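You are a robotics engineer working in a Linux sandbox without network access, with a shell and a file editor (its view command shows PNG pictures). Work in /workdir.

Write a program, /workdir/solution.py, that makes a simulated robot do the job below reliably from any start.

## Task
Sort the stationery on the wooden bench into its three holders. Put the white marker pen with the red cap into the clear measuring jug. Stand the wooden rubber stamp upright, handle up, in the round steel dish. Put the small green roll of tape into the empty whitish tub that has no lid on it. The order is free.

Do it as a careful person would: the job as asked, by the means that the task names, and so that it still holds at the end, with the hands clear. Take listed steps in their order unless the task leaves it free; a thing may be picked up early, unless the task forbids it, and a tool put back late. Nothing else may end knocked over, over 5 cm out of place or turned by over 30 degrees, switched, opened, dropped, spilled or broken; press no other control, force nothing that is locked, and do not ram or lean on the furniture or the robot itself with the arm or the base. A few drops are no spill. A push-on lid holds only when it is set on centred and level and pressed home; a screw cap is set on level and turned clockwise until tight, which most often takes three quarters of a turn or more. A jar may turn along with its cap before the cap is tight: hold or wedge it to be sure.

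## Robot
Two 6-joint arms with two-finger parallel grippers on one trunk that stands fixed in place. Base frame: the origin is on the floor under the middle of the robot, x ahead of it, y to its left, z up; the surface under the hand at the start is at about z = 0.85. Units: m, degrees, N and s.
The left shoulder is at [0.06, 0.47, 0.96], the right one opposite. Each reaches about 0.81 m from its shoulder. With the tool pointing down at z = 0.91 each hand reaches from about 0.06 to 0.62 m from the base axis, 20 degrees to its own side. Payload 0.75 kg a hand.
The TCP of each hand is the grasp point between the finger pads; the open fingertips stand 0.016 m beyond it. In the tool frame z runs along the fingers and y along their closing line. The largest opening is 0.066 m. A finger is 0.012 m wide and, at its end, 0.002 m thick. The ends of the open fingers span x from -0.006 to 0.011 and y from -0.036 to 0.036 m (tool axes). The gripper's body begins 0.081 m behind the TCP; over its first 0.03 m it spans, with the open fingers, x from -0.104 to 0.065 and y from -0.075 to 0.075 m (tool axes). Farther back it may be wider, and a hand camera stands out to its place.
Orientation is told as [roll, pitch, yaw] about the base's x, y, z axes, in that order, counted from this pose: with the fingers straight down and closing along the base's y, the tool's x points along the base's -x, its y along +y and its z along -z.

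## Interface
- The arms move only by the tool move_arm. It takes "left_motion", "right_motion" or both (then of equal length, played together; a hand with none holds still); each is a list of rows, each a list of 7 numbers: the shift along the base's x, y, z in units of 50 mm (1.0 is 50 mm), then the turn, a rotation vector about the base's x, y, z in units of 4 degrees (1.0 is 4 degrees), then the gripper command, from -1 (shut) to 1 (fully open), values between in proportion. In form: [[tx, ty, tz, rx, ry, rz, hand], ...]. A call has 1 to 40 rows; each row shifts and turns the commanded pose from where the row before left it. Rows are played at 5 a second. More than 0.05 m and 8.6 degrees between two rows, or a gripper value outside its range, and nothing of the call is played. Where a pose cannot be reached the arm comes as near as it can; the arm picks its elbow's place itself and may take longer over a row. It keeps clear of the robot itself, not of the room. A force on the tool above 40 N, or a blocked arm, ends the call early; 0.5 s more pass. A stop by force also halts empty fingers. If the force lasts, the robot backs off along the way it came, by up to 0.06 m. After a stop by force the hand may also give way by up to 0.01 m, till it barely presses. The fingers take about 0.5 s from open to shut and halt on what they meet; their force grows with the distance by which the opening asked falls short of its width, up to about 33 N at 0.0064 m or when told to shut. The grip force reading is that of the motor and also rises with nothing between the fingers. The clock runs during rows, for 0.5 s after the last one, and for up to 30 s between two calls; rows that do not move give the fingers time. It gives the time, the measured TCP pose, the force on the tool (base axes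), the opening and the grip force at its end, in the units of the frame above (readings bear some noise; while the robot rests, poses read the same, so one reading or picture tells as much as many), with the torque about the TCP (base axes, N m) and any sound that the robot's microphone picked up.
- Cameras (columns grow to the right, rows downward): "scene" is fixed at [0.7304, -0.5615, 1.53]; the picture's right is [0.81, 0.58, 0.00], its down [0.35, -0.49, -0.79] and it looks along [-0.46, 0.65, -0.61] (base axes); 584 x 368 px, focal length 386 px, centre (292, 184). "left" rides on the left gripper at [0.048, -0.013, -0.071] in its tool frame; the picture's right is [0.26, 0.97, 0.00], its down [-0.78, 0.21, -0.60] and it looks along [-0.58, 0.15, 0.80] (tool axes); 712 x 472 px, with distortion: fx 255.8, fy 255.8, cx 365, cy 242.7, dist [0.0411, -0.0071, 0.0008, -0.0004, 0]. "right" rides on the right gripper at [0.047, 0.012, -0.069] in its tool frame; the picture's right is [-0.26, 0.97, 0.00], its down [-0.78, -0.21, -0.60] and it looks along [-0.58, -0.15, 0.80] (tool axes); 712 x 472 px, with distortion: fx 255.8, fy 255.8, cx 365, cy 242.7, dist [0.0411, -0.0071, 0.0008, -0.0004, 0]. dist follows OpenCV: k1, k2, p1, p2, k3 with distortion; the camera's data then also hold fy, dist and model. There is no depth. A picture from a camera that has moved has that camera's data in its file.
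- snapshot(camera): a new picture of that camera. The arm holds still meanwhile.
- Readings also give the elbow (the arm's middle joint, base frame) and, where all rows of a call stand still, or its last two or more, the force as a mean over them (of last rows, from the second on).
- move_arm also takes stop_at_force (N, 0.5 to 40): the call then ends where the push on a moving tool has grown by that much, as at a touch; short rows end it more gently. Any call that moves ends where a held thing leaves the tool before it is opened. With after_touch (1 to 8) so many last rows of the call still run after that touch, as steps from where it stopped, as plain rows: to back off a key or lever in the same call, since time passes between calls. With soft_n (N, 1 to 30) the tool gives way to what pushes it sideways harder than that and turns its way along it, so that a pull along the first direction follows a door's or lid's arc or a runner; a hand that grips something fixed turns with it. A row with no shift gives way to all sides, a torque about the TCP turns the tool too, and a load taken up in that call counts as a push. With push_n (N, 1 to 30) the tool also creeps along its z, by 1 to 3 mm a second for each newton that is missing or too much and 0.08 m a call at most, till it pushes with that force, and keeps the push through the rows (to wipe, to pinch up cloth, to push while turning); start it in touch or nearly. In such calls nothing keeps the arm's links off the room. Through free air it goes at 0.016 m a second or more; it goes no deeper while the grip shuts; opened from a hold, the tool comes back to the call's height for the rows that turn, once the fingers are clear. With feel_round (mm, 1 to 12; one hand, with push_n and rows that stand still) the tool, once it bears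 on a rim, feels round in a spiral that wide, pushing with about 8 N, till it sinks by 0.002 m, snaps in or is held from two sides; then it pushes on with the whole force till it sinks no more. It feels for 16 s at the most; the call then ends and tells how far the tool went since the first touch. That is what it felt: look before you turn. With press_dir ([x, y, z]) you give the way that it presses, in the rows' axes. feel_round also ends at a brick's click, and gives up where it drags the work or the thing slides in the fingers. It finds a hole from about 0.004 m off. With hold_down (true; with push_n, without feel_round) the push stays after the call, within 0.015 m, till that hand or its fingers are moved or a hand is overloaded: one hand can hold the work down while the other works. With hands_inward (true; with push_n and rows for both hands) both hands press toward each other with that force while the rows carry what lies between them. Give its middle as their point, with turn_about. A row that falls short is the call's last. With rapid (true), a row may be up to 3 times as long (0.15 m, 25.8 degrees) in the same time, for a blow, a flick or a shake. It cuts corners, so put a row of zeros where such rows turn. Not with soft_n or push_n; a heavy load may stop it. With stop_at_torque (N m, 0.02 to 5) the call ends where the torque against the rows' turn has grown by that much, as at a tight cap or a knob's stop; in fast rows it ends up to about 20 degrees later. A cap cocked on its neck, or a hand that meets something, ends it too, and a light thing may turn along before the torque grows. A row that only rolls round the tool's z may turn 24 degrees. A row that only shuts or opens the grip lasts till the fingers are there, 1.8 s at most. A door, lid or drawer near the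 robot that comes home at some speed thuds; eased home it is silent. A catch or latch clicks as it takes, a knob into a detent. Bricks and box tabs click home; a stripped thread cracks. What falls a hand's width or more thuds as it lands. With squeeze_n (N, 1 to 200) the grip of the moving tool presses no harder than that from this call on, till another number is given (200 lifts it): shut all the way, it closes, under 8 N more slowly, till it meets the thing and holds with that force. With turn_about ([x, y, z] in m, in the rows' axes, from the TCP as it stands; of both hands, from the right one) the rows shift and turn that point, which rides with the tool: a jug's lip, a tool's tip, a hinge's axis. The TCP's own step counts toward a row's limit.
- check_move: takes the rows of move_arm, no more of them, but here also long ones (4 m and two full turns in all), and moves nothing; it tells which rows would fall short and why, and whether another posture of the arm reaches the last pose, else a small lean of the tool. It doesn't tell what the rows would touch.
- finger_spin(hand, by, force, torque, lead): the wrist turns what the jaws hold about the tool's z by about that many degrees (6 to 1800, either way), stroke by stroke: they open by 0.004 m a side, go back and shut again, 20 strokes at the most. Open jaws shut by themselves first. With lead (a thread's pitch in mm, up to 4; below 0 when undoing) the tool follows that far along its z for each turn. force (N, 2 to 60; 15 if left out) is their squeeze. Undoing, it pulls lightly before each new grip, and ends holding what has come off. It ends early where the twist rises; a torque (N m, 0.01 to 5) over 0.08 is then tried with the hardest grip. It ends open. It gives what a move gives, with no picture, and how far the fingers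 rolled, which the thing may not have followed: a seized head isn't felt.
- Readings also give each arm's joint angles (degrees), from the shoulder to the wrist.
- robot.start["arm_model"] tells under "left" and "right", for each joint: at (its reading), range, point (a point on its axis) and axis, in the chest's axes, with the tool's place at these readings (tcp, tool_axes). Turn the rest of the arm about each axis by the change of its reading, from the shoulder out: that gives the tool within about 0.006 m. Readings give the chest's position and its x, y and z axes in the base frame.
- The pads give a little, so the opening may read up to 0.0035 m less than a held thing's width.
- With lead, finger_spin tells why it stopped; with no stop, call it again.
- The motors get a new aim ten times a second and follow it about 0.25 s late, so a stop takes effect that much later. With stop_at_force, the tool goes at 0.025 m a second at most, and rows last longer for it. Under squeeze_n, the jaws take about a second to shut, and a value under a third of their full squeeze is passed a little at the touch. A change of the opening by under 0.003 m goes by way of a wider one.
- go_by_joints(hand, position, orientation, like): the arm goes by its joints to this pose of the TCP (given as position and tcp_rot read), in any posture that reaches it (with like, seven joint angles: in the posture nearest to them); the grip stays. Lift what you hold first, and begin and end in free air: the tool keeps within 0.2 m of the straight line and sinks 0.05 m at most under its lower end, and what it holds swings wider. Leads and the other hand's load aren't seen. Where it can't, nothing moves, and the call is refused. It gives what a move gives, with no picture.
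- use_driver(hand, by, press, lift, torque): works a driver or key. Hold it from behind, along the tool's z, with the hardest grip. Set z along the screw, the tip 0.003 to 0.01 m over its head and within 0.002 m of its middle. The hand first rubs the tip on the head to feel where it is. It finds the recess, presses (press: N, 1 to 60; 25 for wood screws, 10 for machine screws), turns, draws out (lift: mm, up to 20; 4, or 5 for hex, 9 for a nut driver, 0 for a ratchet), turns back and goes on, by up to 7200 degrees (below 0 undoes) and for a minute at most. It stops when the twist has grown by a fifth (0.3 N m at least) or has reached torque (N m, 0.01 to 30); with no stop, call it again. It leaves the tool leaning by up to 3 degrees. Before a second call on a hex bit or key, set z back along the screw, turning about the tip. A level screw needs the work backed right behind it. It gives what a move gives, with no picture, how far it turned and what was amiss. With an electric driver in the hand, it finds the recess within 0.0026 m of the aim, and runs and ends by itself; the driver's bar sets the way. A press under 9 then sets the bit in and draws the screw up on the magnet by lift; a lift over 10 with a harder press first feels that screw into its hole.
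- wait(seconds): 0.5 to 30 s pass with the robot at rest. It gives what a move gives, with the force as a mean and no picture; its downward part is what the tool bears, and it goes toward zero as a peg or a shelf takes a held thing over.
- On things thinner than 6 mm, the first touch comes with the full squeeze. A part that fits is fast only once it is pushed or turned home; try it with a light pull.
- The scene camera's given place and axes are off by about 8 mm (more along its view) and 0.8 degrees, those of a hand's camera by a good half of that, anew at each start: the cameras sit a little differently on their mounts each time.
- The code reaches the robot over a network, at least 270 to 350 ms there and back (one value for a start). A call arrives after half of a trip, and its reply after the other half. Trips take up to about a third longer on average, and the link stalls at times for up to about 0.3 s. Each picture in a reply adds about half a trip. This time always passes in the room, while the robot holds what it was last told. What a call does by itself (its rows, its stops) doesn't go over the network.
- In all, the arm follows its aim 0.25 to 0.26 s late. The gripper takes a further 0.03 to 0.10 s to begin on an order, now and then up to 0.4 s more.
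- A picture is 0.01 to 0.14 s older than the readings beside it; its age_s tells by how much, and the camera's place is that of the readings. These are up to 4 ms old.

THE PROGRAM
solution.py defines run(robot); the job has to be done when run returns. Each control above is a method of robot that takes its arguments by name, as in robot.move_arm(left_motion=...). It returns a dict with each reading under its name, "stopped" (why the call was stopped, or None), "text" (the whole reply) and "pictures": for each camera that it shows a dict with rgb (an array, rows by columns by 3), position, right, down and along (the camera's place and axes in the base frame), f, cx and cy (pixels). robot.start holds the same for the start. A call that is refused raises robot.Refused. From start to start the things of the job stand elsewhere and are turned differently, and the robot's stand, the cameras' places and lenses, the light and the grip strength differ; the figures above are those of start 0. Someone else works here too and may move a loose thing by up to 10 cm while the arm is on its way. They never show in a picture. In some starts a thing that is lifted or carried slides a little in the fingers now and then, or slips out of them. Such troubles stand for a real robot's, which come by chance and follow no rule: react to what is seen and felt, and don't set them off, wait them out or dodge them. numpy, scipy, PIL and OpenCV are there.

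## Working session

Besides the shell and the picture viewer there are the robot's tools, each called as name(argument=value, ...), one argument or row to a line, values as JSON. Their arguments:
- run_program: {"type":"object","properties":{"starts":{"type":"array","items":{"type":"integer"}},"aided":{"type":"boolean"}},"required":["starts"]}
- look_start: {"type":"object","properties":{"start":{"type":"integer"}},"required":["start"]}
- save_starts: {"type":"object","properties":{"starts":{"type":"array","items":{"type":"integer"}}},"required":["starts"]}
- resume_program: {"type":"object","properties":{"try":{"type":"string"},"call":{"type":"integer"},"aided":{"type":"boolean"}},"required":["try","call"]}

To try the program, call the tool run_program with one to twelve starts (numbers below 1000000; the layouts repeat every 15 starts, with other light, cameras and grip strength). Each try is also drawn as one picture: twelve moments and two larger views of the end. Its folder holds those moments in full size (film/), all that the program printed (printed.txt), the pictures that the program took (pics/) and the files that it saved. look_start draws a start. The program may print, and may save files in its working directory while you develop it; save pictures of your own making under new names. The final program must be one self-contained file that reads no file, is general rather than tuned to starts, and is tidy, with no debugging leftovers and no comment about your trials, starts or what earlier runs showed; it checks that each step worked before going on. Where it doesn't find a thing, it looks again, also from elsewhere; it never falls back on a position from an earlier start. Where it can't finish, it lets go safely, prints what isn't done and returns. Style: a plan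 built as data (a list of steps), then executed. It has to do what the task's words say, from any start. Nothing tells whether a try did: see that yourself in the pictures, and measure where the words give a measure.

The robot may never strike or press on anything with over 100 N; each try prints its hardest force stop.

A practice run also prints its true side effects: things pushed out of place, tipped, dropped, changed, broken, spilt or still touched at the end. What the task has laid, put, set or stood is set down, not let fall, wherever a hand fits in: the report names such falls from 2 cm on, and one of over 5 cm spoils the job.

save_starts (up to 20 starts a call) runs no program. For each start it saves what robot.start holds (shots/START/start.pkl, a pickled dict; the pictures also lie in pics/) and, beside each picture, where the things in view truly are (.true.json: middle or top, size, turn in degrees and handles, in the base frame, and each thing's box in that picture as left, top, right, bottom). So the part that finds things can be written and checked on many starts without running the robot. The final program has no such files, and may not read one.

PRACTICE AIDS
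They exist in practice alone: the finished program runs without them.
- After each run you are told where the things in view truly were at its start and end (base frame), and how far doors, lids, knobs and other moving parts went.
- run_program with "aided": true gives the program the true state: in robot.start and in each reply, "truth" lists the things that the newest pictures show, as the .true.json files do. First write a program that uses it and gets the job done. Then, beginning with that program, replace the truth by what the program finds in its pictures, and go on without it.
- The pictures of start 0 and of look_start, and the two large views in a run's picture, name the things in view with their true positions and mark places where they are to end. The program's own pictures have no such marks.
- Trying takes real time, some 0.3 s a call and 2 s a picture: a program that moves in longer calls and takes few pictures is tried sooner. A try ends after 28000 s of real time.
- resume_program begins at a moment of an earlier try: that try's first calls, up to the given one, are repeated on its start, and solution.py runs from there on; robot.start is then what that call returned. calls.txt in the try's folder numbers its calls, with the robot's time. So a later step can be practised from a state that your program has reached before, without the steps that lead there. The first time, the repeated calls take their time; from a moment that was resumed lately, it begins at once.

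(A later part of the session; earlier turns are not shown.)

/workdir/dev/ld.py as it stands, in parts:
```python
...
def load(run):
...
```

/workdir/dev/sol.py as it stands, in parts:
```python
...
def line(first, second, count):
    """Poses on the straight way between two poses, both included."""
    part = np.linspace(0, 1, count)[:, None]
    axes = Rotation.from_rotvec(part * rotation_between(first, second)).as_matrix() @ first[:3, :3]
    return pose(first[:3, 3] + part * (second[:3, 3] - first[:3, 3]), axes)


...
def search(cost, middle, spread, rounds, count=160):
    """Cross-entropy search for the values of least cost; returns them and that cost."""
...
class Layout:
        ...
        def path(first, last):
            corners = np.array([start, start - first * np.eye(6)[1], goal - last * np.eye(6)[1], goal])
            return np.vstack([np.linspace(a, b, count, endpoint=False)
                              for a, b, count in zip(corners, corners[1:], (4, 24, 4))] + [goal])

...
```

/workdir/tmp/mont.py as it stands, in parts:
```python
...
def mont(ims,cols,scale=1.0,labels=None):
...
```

View /workdir/runs/028_start216/film.png

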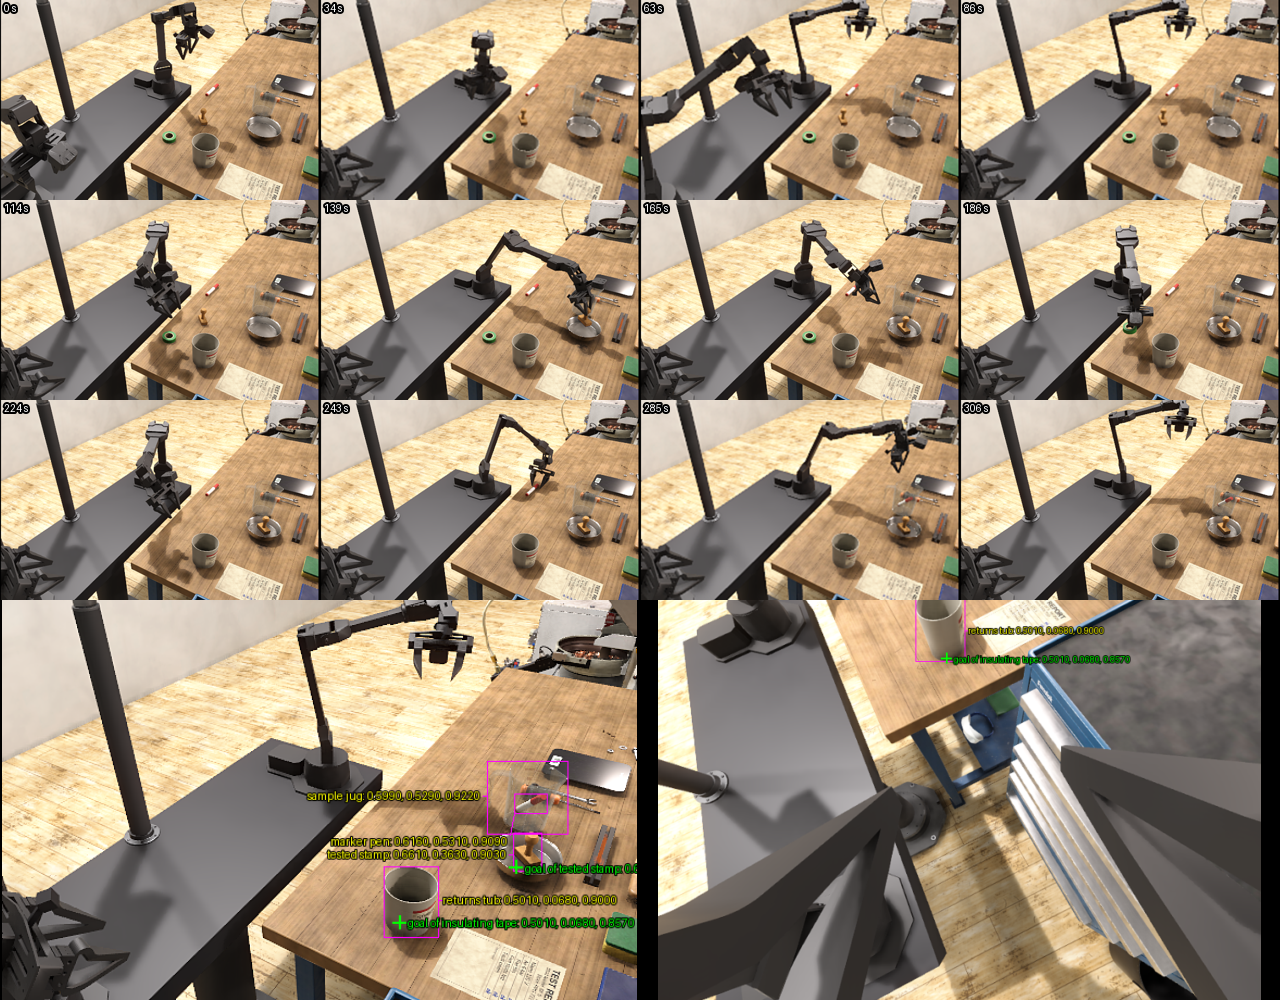

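View /workdir/runs/028_start217/film.png

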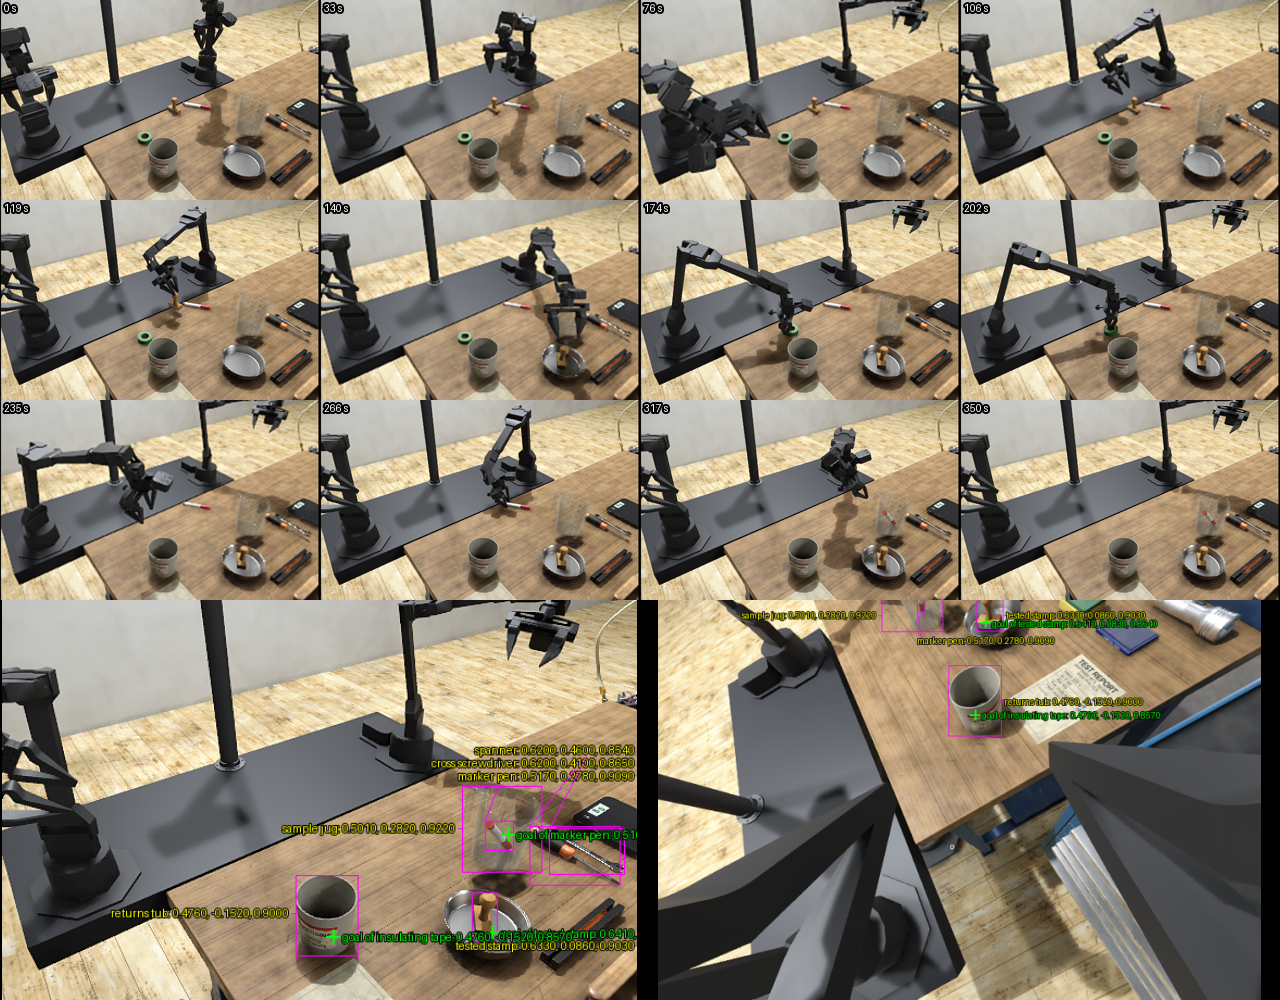

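```bash
cd /workdir && for s in 216 217; do echo == $s; sed -n '72,140p' runs/028_start$s/calls.txt | cut -c1-60 | paste - - | head -40; ls runs/028_start$s/pics | grep png | tr '\n' ' '; echo; done; cat tmp/mont.py
```

```text
== 216
72 164.5 s snapshot	73 169.5 s move_arm
74 174.3 s move_arm	75 174.6 s snapshot
76 175.2 s snapshot	77 175.7 s snapshot
78 179.0 s move_arm	79 180.1 s move_arm
80 180.5 s snapshot	81 181.0 s snapshot
82 181.6 s snapshot	83 183.8 s move_arm
84 186.0 s move_arm	85 186.4 s snapshot
86 187.0 s snapshot	87 187.6 s snapshot
88 194.2 s move_arm	89 194.6 s snapshot
90 195.1 s snapshot	91 195.6 s snapshot
92 199.6 s move_arm	93 200.7 s move_arm
94 201.1 s snapshot	95 201.6 s snapshot
96 202.2 s snapshot	97 204.4 s move_arm
98 207.5 s move_arm	99 209.2 s move_arm
100 214.3 s move_arm	101 214.7 s snapshot
102 217.8 s move_arm	103 218.2 s snapshot
104 222.9 s move_arm	105 223.2 s snapshot
106 223.8 s snapshot	107 230.4 s move_arm
108 237.1 s move_arm	109 237.5 s snapshot
110 238.1 s snapshot	111 238.6 s snapshot
112 241.5 s move_arm	113 242.7 s move_arm
114 243.0 s snapshot	115 243.6 s snapshot
116 244.2 s snapshot	117 246.7 s move_arm
118 249.0 s move_arm	119 249.3 s snapshot
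120 249.8 s snapshot	121 250.4 s snapshot
122 260.0 s move_arm	123 261.9 s move_arm
124 262.2 s snapshot	125 262.8 s snapshot
126 263.3 s snapshot	127 268.4 s move_arm
128 269.5 s move_arm	129 269.8 s snapshot
130 270.4 s snapshot	131 270.9 s snapshot
132 272.9 s move_arm	133 277.0 s move_arm
134 278.6 s move_arm	135 284.9 s move_arm
136 285.2 s snapshot	137 289.7 s move_arm
138 290.1 s snapshot	139 293.8 s move_arm
140 294.2 s snapshot	
000_left.png 000_right.png 000_scene.png 007_left.png 010_left.png 013_left.png 015_left.png 018_left.png 020_left.png 026_right.png 028_right.png 031_right.png 034_right.png 037_right.png 039_right.png 042_scene.png 045_left.png 047_left.png 050_left.png 051_scene.png 054_scene.png 055_left.png 056_right.png 059_scene.png 060_left.png 061_right.png 064_scene.png 065_left.png 066_right.png 068_scene.png 069_left.png 070_right.png 073_scene.png 074_left.png 075_right.png 081_left.png 083_left.png 086_left.png 087_scene.png 091_scene.png 092_left.png 093_right.png 096_scene.png 097_left.png 098_right.png 101_scene.png 102_left.png 103_right.png 105_scene.png 106_left.png 107_right.png 110_scene.png 111_left.png 112_right.png 118_left.png 120_left.png 122_left.png 123_scene.png 127_scene.png 128_left.png 129_right.png 132_scene.png 133_left.png 134_right.png 137_scene.png 138_left.png 139_right.png 142_scene.png 143_left.png 144_right.png 147_scene.png 148_left.png 149_right.png 155_left.png 157_left.png 159_left.png 160_scene.png 162_scene.png 163_left.png 164_right.png 165_scene.png 166_left.png 167_right.png 
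== 217
72 172.6 s move_arm	73 173.6 s move_arm
74 173.9 s snapshot	75 174.4 s snapshot
76 174.9 s snapshot	77 177.8 s move_arm
78 180.2 s move_arm	79 180.5 s snapshot
80 183.9 s move_arm	81 184.2 s snapshot
82 187.6 s move_arm	83 187.9 s snapshot
84 188.4 s snapshot	85 192.2 s move_arm
86 195.9 s move_arm	87 196.2 s snapshot
88 196.7 s snapshot	89 197.1 s snapshot
90 200.4 s move_arm	91 201.4 s move_arm
92 201.7 s snapshot	93 202.2 s snapshot
94 202.6 s snapshot	95 204.8 s move_arm
96 207.1 s move_arm	97 207.4 s snapshot
98 207.9 s snapshot	99 208.3 s snapshot
100 214.8 s move_arm	101 215.1 s snapshot
102 215.6 s snapshot	103 216.0 s snapshot
104 220.0 s move_arm	105 221.0 s move_arm
106 221.4 s snapshot	107 221.9 s snapshot
108 222.3 s snapshot	109 224.3 s move_arm
110 227.3 s move_arm	111 228.9 s move_arm
112 235.0 s move_arm	113 235.3 s snapshot
114 238.9 s move_arm	115 239.2 s snapshot
116 242.9 s move_arm	117 243.3 s snapshot
118 243.7 s snapshot	119 253.2 s move_arm
120 254.8 s move_arm	121 260.8 s move_arm
122 261.1 s snapshot	123 261.6 s snapshot
124 262.1 s snapshot	125 265.2 s move_arm
126 266.2 s move_arm	127 266.5 s snapshot
128 267.0 s snapshot	129 267.4 s snapshot
130 269.6 s move_arm	131 271.8 s move_arm
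132 272.1 s snapshot	133 272.6 s snapshot
134 273.0 s snapshot	135 279.3 s move_arm
136 279.6 s snapshot	137 280.0 s snapshot
138 280.5 s snapshot	139 285.4 s move_arm
140 286.4 s move_arm	
000_left.png 000_right.png 000_scene.png 007_left.png 010_left.png 013_left.png 015_left.png 018_left.png 020_left.png 026_right.png 028_right.png 031_right.png 033_right.png 036_right.png 038_right.png 041_scene.png 046_scene.png 047_left.png 048_right.png 051_scene.png 052_left.png 053_right.png 057_scene.png 058_left.png 059_right.png 062_scene.png 063_left.png 064_right.png 067_scene.png 068_left.png 069_right.png 075_left.png 077_left.png 080_left.png 081_scene.png 086_scene.png 087_left.png 088_right.png 091_scene.png 092_left.png 093_right.png 096_right.png 099_right.png 101_right.png 102_scene.png 105_scene.png 106_left.png 107_right.png 110_scene.png 111_left.png 112_right.png 115_scene.png 116_left.png 117_right.png 119_scene.png 120_left.png 121_right.png 124_scene.png 125_left.png 126_right.png 132_right.png 134_right.png 136_right.png 137_scene.png 142_scene.png 143_left.png 144_right.png 147_scene.png 148_left.png 149_right.png 152_scene.png 153_left.png 154_right.png 156_scene.png 157_left.png 158_right.png 161_scene.png 162_left.png 163_right.png 168_left.png 171_left.png 174_left.png 175_scene.png 177_scene.png 178_left.png 179_right.png 181_left.png 183_left.png 185_left.png 186_scene.png 188_scene.png 189_left.png 190_right.png 
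import sys,cv2,numpy as np
def mont(ims,cols,scale=1.0,labels=None):
    h=max(i.shape[0] for i in ims);w=max(i.shape[1] for i in ims)
    o=[]
    for k,i in enumerate(ims):
        if i.ndim==2: i=cv2.cvtColor(i,cv2.COLOR_GRAY2BGR)
        c=np.zeros((h,w,3),np.uint8);c[:i.shape[0],:i.shape[1]]=i
        if scale!=1: c=cv2.resize(c,None,fx=scale,fy=scale,interpolation=cv2.INTER_AREA if scale<1 else cv2.INTER_CUBIC)
        if labels: cv2.putText(c,str(labels[k]),(3,14),0,0.5,(0,0,0),3);cv2.putText(c,str(labels[k]),(3,14),0,0.5,(0,255,255),1)
        o.append(c)
    while len(o)%cols:o.append(np.zeros_like(o[0]))
    return np.vstack([np.hstack(o[i:i+cols]) for i in range(0,len(o),cols)])
if __name__=='__main__':
    out,cols,scale=sys.argv[1],int(sys.argv[2]),float(sys.argv[3])
    fs=sys.argv[4:]
    cv2.imwrite(out,mont([cv2.imread(f) for f in fs],cols,scale,[f.split('/')[-1][:-4] for f in fs]))
```

```bash
cd /workdir && for s in 212 218 219; do echo == $s; sed -n '95,150p' runs/028_start$s/calls.txt | cut -c1-50 | paste - - -; done
```

```text
== 212
95 207.7 s snapshot	96 212.2 s move_arm	97 212.5 s snapshot
98 216.2 s move_arm	99 216.5 s snapshot	100 217.0 s snapshot
101 226.5 s move_arm	102 228.1 s move_arm	103 234.6 s move_arm
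104 234.9 s snapshot	105 235.4 s snapshot	106 235.9 s snapshot
107 239.1 s move_arm	108 240.2 s move_arm	109 240.5 s snapshot
110 241.0 s snapshot	111 241.5 s snapshot	112 243.7 s move_arm
113 246.3 s move_arm	114 247.7 s move_arm	115 249.6 s move_arm
116 251.0 s move_arm	117 257.3 s move_arm	118 266.2 s move_arm
119 269.0 s move_arm	120 269.3 s snapshot	121 272.4 s move_arm
122 272.7 s snapshot	123 280.5 s move_arm	124 280.8 s snapshot
125 284.9 s move_arm	126 285.2 s snapshot	127 288.9 s move_arm
128 289.2 s snapshot	129 292.2 s move_arm	130 292.6 s snapshot
131 296.2 s move_arm	132 305.1 s move_arm	133 306.7 s move_arm
134 307.0 s snapshot	135 309.3 s move_arm	136 309.6 s snapshot
137 314.2 s move_arm	138 314.6 s snapshot	139 318.6 s move_arm
140 318.9 s snapshot	141 325.4 s move_arm	142 325.7 s snapshot
143 329.3 s move_arm	144 329.7 s snapshot	145 334.1 s move_arm
146 334.4 s snapshot	147 342.1 s move_arm	148 348.6 s move_arm
149 348.9 s snapshot	150 349.4 s snapshot	
== 218
95 205.4 s move_arm	96 205.8 s snapshot	97 212.7 s move_arm
98 213.1 s snapshot	99 213.6 s snapshot	100 222.5 s move_arm
101 224.2 s move_arm	102 229.2 s move_arm	103 229.6 s snapshot
104 230.2 s snapshot	105 230.7 s snapshot	106 234.2 s move_arm
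107 235.3 s move_arm	108 235.7 s snapshot	109 236.2 s snapshot
110 236.8 s snapshot	111 239.0 s move_arm	112 241.6 s move_arm
113 243.1 s move_arm	114 245.0 s move_arm	115 246.4 s move_arm
116 251.3 s move_arm	117 260.3 s move_arm	118 263.1 s move_arm
119 263.5 s snapshot	120 266.6 s move_arm	121 267.0 s snapshot
122 274.9 s move_arm	123 275.2 s snapshot	124 279.4 s move_arm
125 279.7 s snapshot	126 282.9 s move_arm	127 283.2 s snapshot
128 286.3 s move_arm	129 286.7 s snapshot	130 290.6 s move_arm
131 299.5 s move_arm	132 301.4 s move_arm	133 301.8 s snapshot
134 304.1 s move_arm	135 304.4 s snapshot	136 309.0 s move_arm
137 309.4 s snapshot	138 313.4 s move_arm	139 313.8 s snapshot
140 320.3 s move_arm	141 320.7 s snapshot	142 324.4 s move_arm
143 324.8 s snapshot	144 329.2 s move_arm	145 329.6 s snapshot
146 337.5 s move_arm	147 342.8 s move_arm	148 343.2 s snapshot
149 343.7 s snapshot	150 344.3 s snapshot	
== 219
95 206.5 s move_arm	96 206.9 s snapshot	97 213.2 s move_arm
98 213.6 s snapshot	99 214.1 s snapshot	100 223.7 s move_arm
101 225.3 s move_arm	102 233.0 s move_arm	103 233.4 s snapshot
104 234.0 s snapshot	105 234.5 s snapshot	106 238.1 s move_arm
107 239.2 s move_arm	108 239.6 s snapshot	109 240.1 s snapshot
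110 240.7 s snapshot	111 242.8 s move_arm	112 246.2 s move_arm
113 247.7 s move_arm	114 249.6 s move_arm	115 251.1 s move_arm
116 259.0 s move_arm	117 267.9 s move_arm	118 270.8 s move_arm
119 271.1 s snapshot	120 274.2 s move_arm	121 274.6 s snapshot
122 282.5 s move_arm	123 282.9 s snapshot	124 287.1 s move_arm
125 287.5 s snapshot	126 291.2 s move_arm	127 291.5 s snapshot
128 294.6 s move_arm	129 295.0 s snapshot	130 298.6 s move_arm
131 307.8 s move_arm	132 309.6 s move_arm	133 310.0 s snapshot
134 312.3 s move_arm	135 312.7 s snapshot	136 317.1 s move_arm
137 317.5 s snapshot	138 321.6 s move_arm	139 322.0 s snapshot
140 328.5 s move_arm	141 328.9 s snapshot	142 332.6 s move_arm
143 333.0 s snapshot	144 337.5 s move_arm	145 337.9 s snapshot
146 347.4 s move_arm	147 355.1 s move_arm	148 355.5 s snapshot
149 356.1 s snapshot	150 356.6 s snapshot	
```

```bash
cd /workdir && P=runs/028_start216/pics Q=runs/028_start217/pics && python3 tmp/mont.py tmp/m.png 3 0.6 $P/118_left.png $P/120_left.png $P/122_left.png $Q/132_right.png $Q/134_right.png $Q/136_right.png; for s in 212 218 219; do ls runs/028_start$s/pics | grep png | awk -F_ '$1>=118 && $1<=150' | tr '\n' ' '; echo; done; ls runs/027_start203/pics | grep png | awk -F_ '$1>=118 && $1<=160' | tr '\n' ' '; cat runs/027_start203/printed.txt
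```

```text
118_right.png 119_scene.png 124_scene.png 125_left.png 126_right.png 129_scene.png 130_left.png 131_right.png 141_left.png 144_left.png 146_left.png 148_left.png 
118_scene.png 123_scene.png 124_left.png 125_right.png 128_scene.png 129_left.png 130_right.png 140_left.png 143_left.png 145_left.png 147_left.png 150_left.png 
119_scene.png 124_scene.png 125_left.png 126_right.png 129_scene.png 130_left.png 131_right.png 141_left.png 144_left.png 146_left.png 148_left.png 
122_scene.png 123_left.png 124_right.png 127_scene.png 128_left.png 129_right.png 132_scene.png 133_left.png 134_right.png 143_left.png 146_left.png 148_left.png 150_left.png 153_left.png 155_left.png 160_right.png sort the marker into the jug failed: the left arm stopped: stopped in row 8 (left hand): the held thing left the tool; the commanded pose is now the measured one
Done: the stamp into the dish
Done: the tape into the tub
Done: the marker into the jug
```

View /workdir/tmp/m.png

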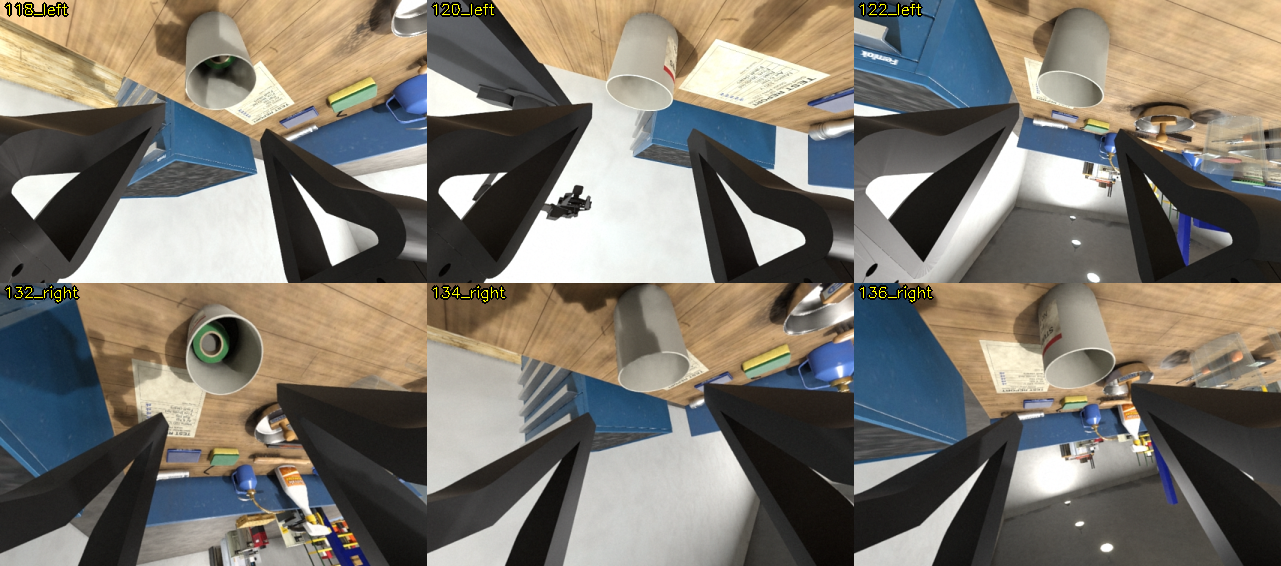

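```bash
cd /workdir && python3 - <<'E'
import cv2,sys
sys.path.insert(0,'tmp')
from mont import mont
fs=['runs/027_start203/pics/133_left.png','runs/028_start212/pics/130_left.png','runs/028_start218/pics/129_left.png','runs/028_start219/pics/130_left.png','runs/028_start216/pics/133_left.png','runs/028_start217/pics/148_left.png']
cv2.imwrite('tmp/m.png',mont([cv2.imread(f)[20:360,130:600] for f in fs],3,0.9,[f[5:17]+f[-13:-4] for f in fs]))
E
grep -l -i "left the tool\|slipped out" runs/0{16,18,19,20,21,22,23,24,25,26,27,28}_start*/printed.txt 2>/dev/null | while read f; do echo $f; grep -i "left the tool\|slipped out" $f | cut -c1-110; done
```

```text
runs/016_start17/printed.txt
sort the marker into the jug failed: the marker has slipped out
sort the marker into the jug failed: the left arm stopped: stopped in row 1 (left hand): the held thing left t
runs/016_start19/printed.txt
sort the marker into the jug failed: the left arm stopped: stopped in row 7 (left hand): the held thing left t
runs/023_start50/printed.txt
sort the marker into the jug failed: the left arm stopped: stopped in row 7 (left hand): the held thing left t
runs/023_start51/printed.txt
sort the marker into the jug failed: the left arm stopped: stopped in row 11 (left hand): the held thing left 
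sort the marker into the jug failed: the left arm stopped: stopped in row 14 (left hand): the held thing left 
runs/023_start54/printed.txt
sort the stamp into the dish failed: the right arm stopped: stopped in row 7 (right hand): the held thing left
sort the stamp into the dish failed: the left arm stopped: stopped in row 15 (left hand): the held thing left 
sort the stamp into the dish failed: the stamp has slipped out
sort the tape into the tub failed: the right arm stopped: stopped in row 7 (right hand): the held thing left t
runs/026_start63/printed.txt
sort the stamp into the dish failed: the right arm stopped: stopped in row 7 (right hand): the held thing left
runs/026_start68/printed.txt
sort the stamp into the dish failed: the right arm stopped: stopped in row 7 (right hand): the held thing left
sort the stamp into the dish failed: the right arm stopped: stopped in row 10 (right hand): the held thing lef
runs/027_start203/printed.txt
sort the marker into the jug failed: the left arm stopped: stopped in row 8 (left hand): the held thing left t
runs/028_start212/printed.txt
sort the marker into the jug failed: the left arm stopped: stopped in row 7 (left hand): the held thing left t
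runs/028_start218/printed.txt
sort the marker into the jug failed: the left arm stopped: stopped in row 7 (left hand): the held thing left t
runs/028_start219/printed.txt
sort the marker into the jug failed: the left arm stopped: stopped in row 10 (left hand): the held thing left 
```

View /workdir/tmp/m.png

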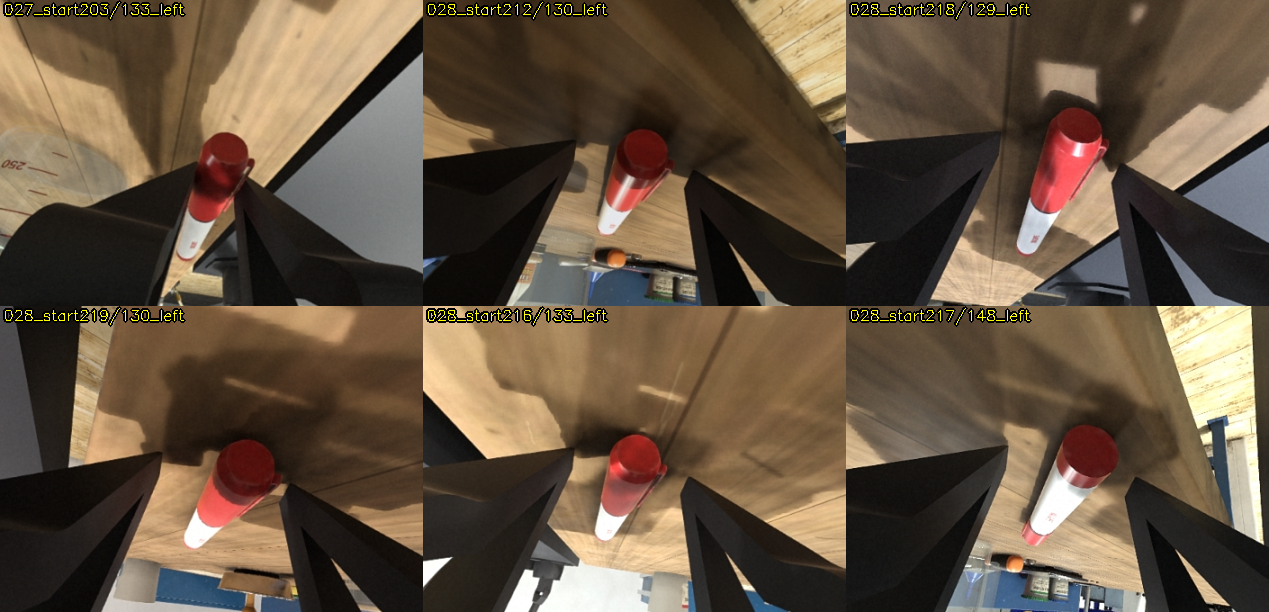

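```bash
cd /workdir && python3 - <<'E'
import glob,re,collections
st=collections.defaultdict(list)
for f in sorted(glob.glob('runs/0*/trace.txt')):
    n=int(f[5:8])
    if n<16 or n==17: continue
    cur=None;L=open(f).read().splitlines()
    for i,l in enumerate(L):
        m=re.search(r'choose (\w+) (\w+) hold (\d+)',l)
        if m: cur=(m[1],int(m[3]))
        m=re.search(r'\] opening 0 (\S+) (\S+)',l)
        if m and cur:
            slip=None
            for k in L[i+1:]:
                if 'left the tool' in k or 'slipped out' in k: slip=k;break
                if '] opening' in k: break
            kind=cur[0]
            if kind=='marker': kind+=' cap' if cur[1]<6 else ' tail' if cur[1]<12 else ' barrel'
            st[kind].append((f[5:-10],cur[1],float(m[1]),float(m[2]),slip and (re.search(r'row (\d+)',slip) or [0,'?'])[1]))
            cur=None
for k,v in st.items():
    print(k,len(v),'slips',[(a,h,w,r) for a,h,w,g,r in v if r])
print([(a[-2:],h,w,g) for a,h,w,g,r in st['marker cap'] if not r])
E
sed -n 75,100p parts/15_shapes.py
```

```text
stamp 56 slips [('023_start54', 5, 0.0288, '7'), ('023_start54', 4, 0.0285, '15'), ('023_start54', 1, 0.026, '?'), ('026_start63', 4, 0.0283, '7'), ('026_start68', 5, 0.028, '7'), ('026_start68', 5, 0.0288, '10')]
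tape 51 slips [('023_start54', 6, 0.0138, '7')]
marker cap 43 slips [('016_start17', 3, 0.0192, '?'), ('016_start19', 3, 0.019, '7'), ('023_start51', 3, 0.0191, '11'), ('023_start51', 3, 0.0168, '14')]
marker tail 15 slips [('023_start50', 9, 0.0157, '7')]
[('16', 5, 0.0189, 26.4), ('17', 3, 0.0192, 33.2), ('18', 4, 0.0191, 33.3), ('19', 3, 0.0167, 26.6), ('21', 3, 0.0189, 29.8), ('22', 3, 0.0174, 21.3), ('23', 4, 0.0189, 26.9), ('24', 3, 0.0191, 32.9), ('25', 3, 0.0188, 32.8), ('38', 4, 0.0189, 32.6), ('39', 3, 0.0189, 33.4), ('40', 3, 0.0189, 29.8), ('43', 3, 0.0187, 32.9), ('44', 3, 0.0189, 30.6), ('45', 3, 0.019, 33.2), ('46', 5, 0.0191, 33.4), ('48', 4, 0.0188, 22.9), ('38', 4, 0.0189, 32.9), ('47', 3, 0.017, 23.8), ('49', 3, 0.0191, 22.7), ('51', 5, 0.0191, 22.6), ('53', 4, 0.0189, 32.9), ('54', 3, 0.019, 19.8), ('55', 3, 0.0189, 33.2), ('58', 3, 0.0189, 27.6), ('59', 3, 0.0189, 32.5), ('60', 3, 0.0189, 30.7), ('61', 5, 0.0189, 33.2), ('61', 5, 0.0189, 33.3), ('61', 5, 0.0189, 33.2), ('61', 5, 0.0166, 33.0), ('61', 5, 0.0166, 32.5), ('62', 3, 0.019, 33.0), ('63', 5, 0.0169, 33.4), ('64', 3, 0.019, 32.7), ('66', 3, 0.0191, 26.0), ('68', 4, 0.019, 20.6), ('69', 3, 0.0189, 33.2), ('70', 3, 0.019, 28.2)]
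        return [carried(frame, corners) for corners, _ in self.pieces]

    def distance(self, points):
        profile = np.stack([np.hypot(points[..., 0], points[..., 1]), points[..., 2]], -1)
        return np.min([segment_distance(profile, a, b) - half for a, b, half in self.shells]
                      + [segment_distance(points, a, b) - radius for a, b, radius in self.rods], axis=0)


MARKER = Shape(
    "marker",
    [(lathed((0.0095, 0.024), (0.0095, 0.0645), (0.007, 0.0678), count=16), "red"),
     (lathed((0.009, -0.058), (0.009, -0.03), (0.009, -0.005), (0.009, 0.02), count=16), "white"),
     (lathed((0.0068, -0.0665), (0.0078, -0.059), count=16), "red")], 0.35,
    rests=[pose(UP * 0.009, turn(1, 90 * DEG))],
    leanings=[pose(UP * height, turn(1, (90 + way * slope) * DEG))
              for slope, height in ((50, 0.055), (78, 0.066), (20, 0.031)) for way in (-1, 1)],
    rods=[((0, 0, -0.06), (0, 0, 0.06), 0.0095)])
STAMP = Shape(
    "stamp",
    [(lathed((0.0072, 0.0485), (0.0135, 0.058), (0.015, 0.066), (0.013, 0.073), (0.009, 0.0775), count=24), "ochre"),
     (lathed((0.0082, 0.02), (0.0072, 0.0485), count=16), "ochre"),
     (block((-0.031, 0.031), (-0.0145, 0.0145), (0.0025, 0.02), 0.018), "ochre")], 0.2,
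    rests=[pose(), pose(UP * 0.015, turn(0, 90 * DEG)), pose(UP * 0.0355, turn(1, 106 * DEG))],
    leanings=[pose(UP * 0.014, turn(0, 66 * DEG)), pose(UP * 0.03, turn(1, 75 * DEG))],
    marks=[(block((-0.027, 0.027), (0.0145, 0.0145), (0.0055, 0.017)), "grey", (0, 1, 0)),
           (block((-0.028, 0.028), (-0.012, 0.012), (0, 0)), "navy", (0, 0, -1))],
```

run_program(
  starts=[224,225,226],
)

```text
start 224: the program ran to its end; ended at 404 s after 172 calls; force stops 0; side effects: none; picture: runs/029_start224/film.png
truly, at the start (base frame, m): marker pen middle [0.275, 0.107, 0.859], turned 67.0 degrees; sample jug middle [0.575, 0.211, 0.922], turned 2.0 degrees; tested stamp middle [0.376, 0.097, 0.889], turned -114.0 degrees; parts dish top [0.521, 0.006, 0.864], turned -134.0 degrees; insulating tape middle [0.26, -0.156, 0.859], turned 96.0 degrees; returns tub middle [0.42, -0.177, 0.9], turned -5.0 degrees; steel parts dish middle [0.521, 0.006, 0.871], turned -134.0 degrees
truly, at the end (base frame, m): marker pen middle [0.57, 0.211, 0.91], turned -72.0 degrees; sample jug middle [0.575, 0.211, 0.922], turned 2.0 degrees; tested stamp middle [0.524, 0.006, 0.903], turned -132.0 degrees; parts dish top [0.521, 0.006, 0.864], turned -134.0 degrees; insulating tape middle [0.427, -0.174, 0.863], turned -147.0 degrees; returns tub middle [0.42, -0.177, 0.9], turned -5.0 degrees; parts scale tare button middle [0.564, 0.455, 0.869], slid to -0.0 (shut 0.0, open 0.002)
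truly, parts that move: parts scale tare button slides from 0 (shut) to 2 (open) mm: -0 at the start, -0 to -0 on the way, -0 at the end; degreaser spray trigger turns from 0 (shut) to 20 (open) degrees: -0 at the start, -0 to -0 on the way, -0 at the end
Done: the stamp into the dish
Done: the tape into the tub
Done: the marker into the jug

start 225: the program ran to its end; ended at 334 s after 156 calls; force stops 0; side effects: none; picture: runs/029_start225/film.png
truly, at the start (base frame, m): marker pen middle [0.318, 0.266, 0.859], turned 164.0 degrees; sample jug middle [0.512, 0.149, 0.922], turned -172.0 degrees; tested stamp middle [0.247, -0.022, 0.889], turned 58.0 degrees; parts dish top [0.615, -0.027, 0.864], turned 169.0 degrees; insulating tape middle [0.259, -0.114, 0.859], turned -106.0 degrees; returns tub middle [0.459, -0.22, 0.9], turned 97.0 degrees; parts scale tare button middle [0.564, 0.455, 0.869], slid to -0.0 (shut 0.0, open 0.002)
truly, at the end (base frame, m): marker pen middle [0.529, 0.149, 0.909], turned -76.0 degrees; sample jug middle [0.512, 0.149, 0.922], turned -172.0 degrees; tested stamp middle [0.611, -0.031, 0.903], turned -53.0 degrees; parts dish top [0.615, -0.027, 0.864], turned 169.0 degrees; insulating tape middle [0.468, -0.214, 0.863], turned 37.0 degrees; returns tub middle [0.459, -0.22, 0.9], turned 97.0 degrees; parts scale tare button middle [0.564, 0.455, 0.869], slid to -0.0 (shut 0.0, open 0.002)
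truly, parts that move: parts scale tare button slides from 0 (shut) to 2 (open) mm: -0 at the start, -0 to -0 on the way, -0 at the end; degreaser spray trigger turns from 0 (shut) to 20 (open) degrees: -0 at the start, -0 to -0 on the way, -0 at the end
Done: the stamp into the dish
Done: the tape into the tub
Done: the marker into the jug

start 226: the program ran to its end; ended at 367 s after 169 calls; force stops 0; side effects: none; picture: runs/029_start226/film.png
truly, at the start (base frame, m): marker pen middle [0.396, 0.193, 0.859], turned -89.0 degrees; sample jug middle [0.656, 0.241, 0.922], turned 163.0 degrees; tested stamp middle [0.308, 0.051, 0.889], turned -10.0 degrees; parts dish top [0.654, 0.045, 0.864], turned 169.0 degrees; insulating tape middle [0.339, -0.124, 0.859], turned -155.0 degrees; returns tub middle [0.49, -0.234, 0.9], turned -163.0 degrees
truly, at the end (base frame, m): marker pen middle [0.675, 0.233, 0.909], turned -159.0 degrees; sample jug middle [0.656, 0.241, 0.922], turned 163.0 degrees; tested stamp middle [0.649, 0.049, 0.903], turned 97.0 degrees; parts dish top [0.654, 0.045, 0.864], turned 169.0 degrees; insulating tape middle [0.497, -0.232, 0.863], turned -24.0 degrees; returns tub middle [0.49, -0.234, 0.9], turned -163.0 degrees
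truly, parts that move: parts scale tare button slides from 0 (shut) to 2 (open) mm: -0 at the start, -0 to -0 on the way, -0 at the end; degreaser spray trigger turns from 0 (shut) to 20 (open) degrees: -0 at the start, -0 to -0 on the way, -0 at the end
Done: the stamp into the dish
Done: the tape into the tub
Done: the marker into the jug
```

```bash
cd /workdir && python3 - <<'E'
import cv2,sys,glob,json,numpy as np
sys.path.insert(0,'tmp')
from mont import mont
fs=sorted(glob.glob('runs/028_start222/pics/*_scene.png'))
c=json.load(open(fs[0][:-3]+'json'))
print({k:c[k] for k in list(c)[:10]})
p=np.array([.555,-.02,.92])-c['position']
u=int(c['cx']+c['f']*(p@c['right'])/(p@c['along']));v=int(c['cy']+c['f']*(p@c['down'])/(p@c['along']))
ims=[]
for f in fs:
    i=cv2.resize(cv2.imread(f)[v-55:v+40,u-40:u+40],None,fx=2.6,fy=2.6,interpolation=cv2.INTER_CUBIC)
    cv2.line(i,(104,0),(104,250),(255,0,255),1);cv2.line(i,(0,143),(210,143),(255,0,255),1);ims.append(i)
cv2.imwrite('tmp/m.png',mont(ims,6,1,[f[-13:-4] for f in fs]))
E
```

```text
{'position': [1.3715, -0.1698, 1.9121], 'right': [0.151, 0.9885, 0.0], 'down': [0.6866, -0.1049, -0.7195], 'along': [-0.7112, 0.1086, -0.6945], 'f': 505.5, 'cx': 292.0, 'cy': 184.0, 'age_s': 0.087}
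```

View /workdir/tmp/m.png

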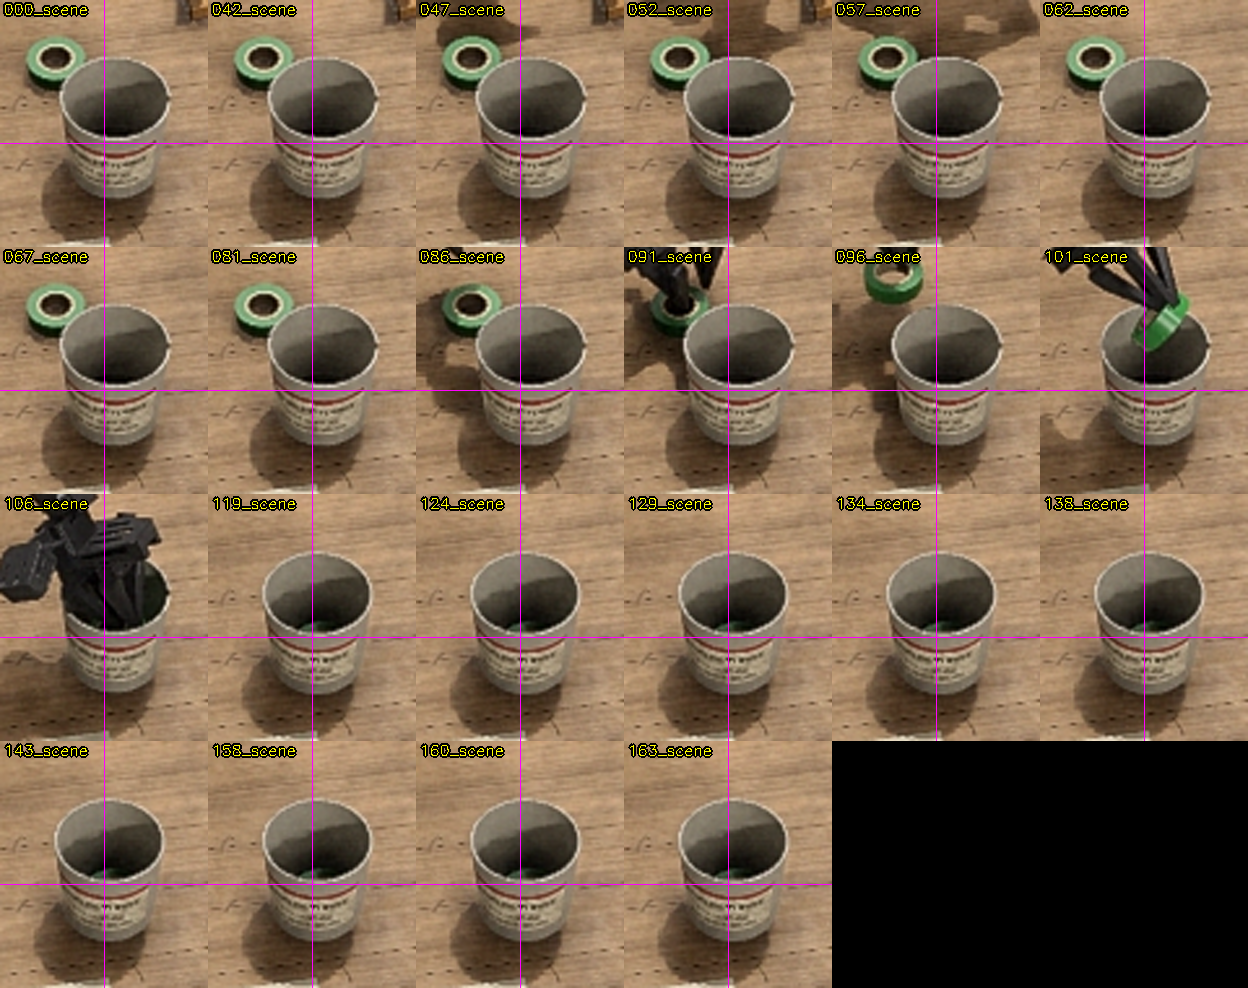

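```bash
cd /workdir && cmp solution.py runs/029_start226/solution.py && cmp solution.py runs/028_start212/solution.py && echo "same file as in the last 15 tries"; grep -n -E "\bopen\(|pickle|truth|imread|imwrite|np\.(load|save)|json" solution.py; grep -n -E "^(import|from) |print\(" solution.py
```

```text
same file as in the last 15 tries
8:from collections import Counter
9:from contextlib import suppress
10:from copy import copy
11:from dataclasses import dataclass, field
12:from functools import cache, cached_property, partial
13:from itertools import cycle, product
14:from operator import attrgetter, itemgetter
16:import cv2
17:import numpy as np
18:from scipy import ndimage
19:from scipy.spatial.transform import Rotation
1662:                print(step.__name__, *arguments, "failed:", trouble)
1668:        print("Done:" if job.thing in worker.checked else
```

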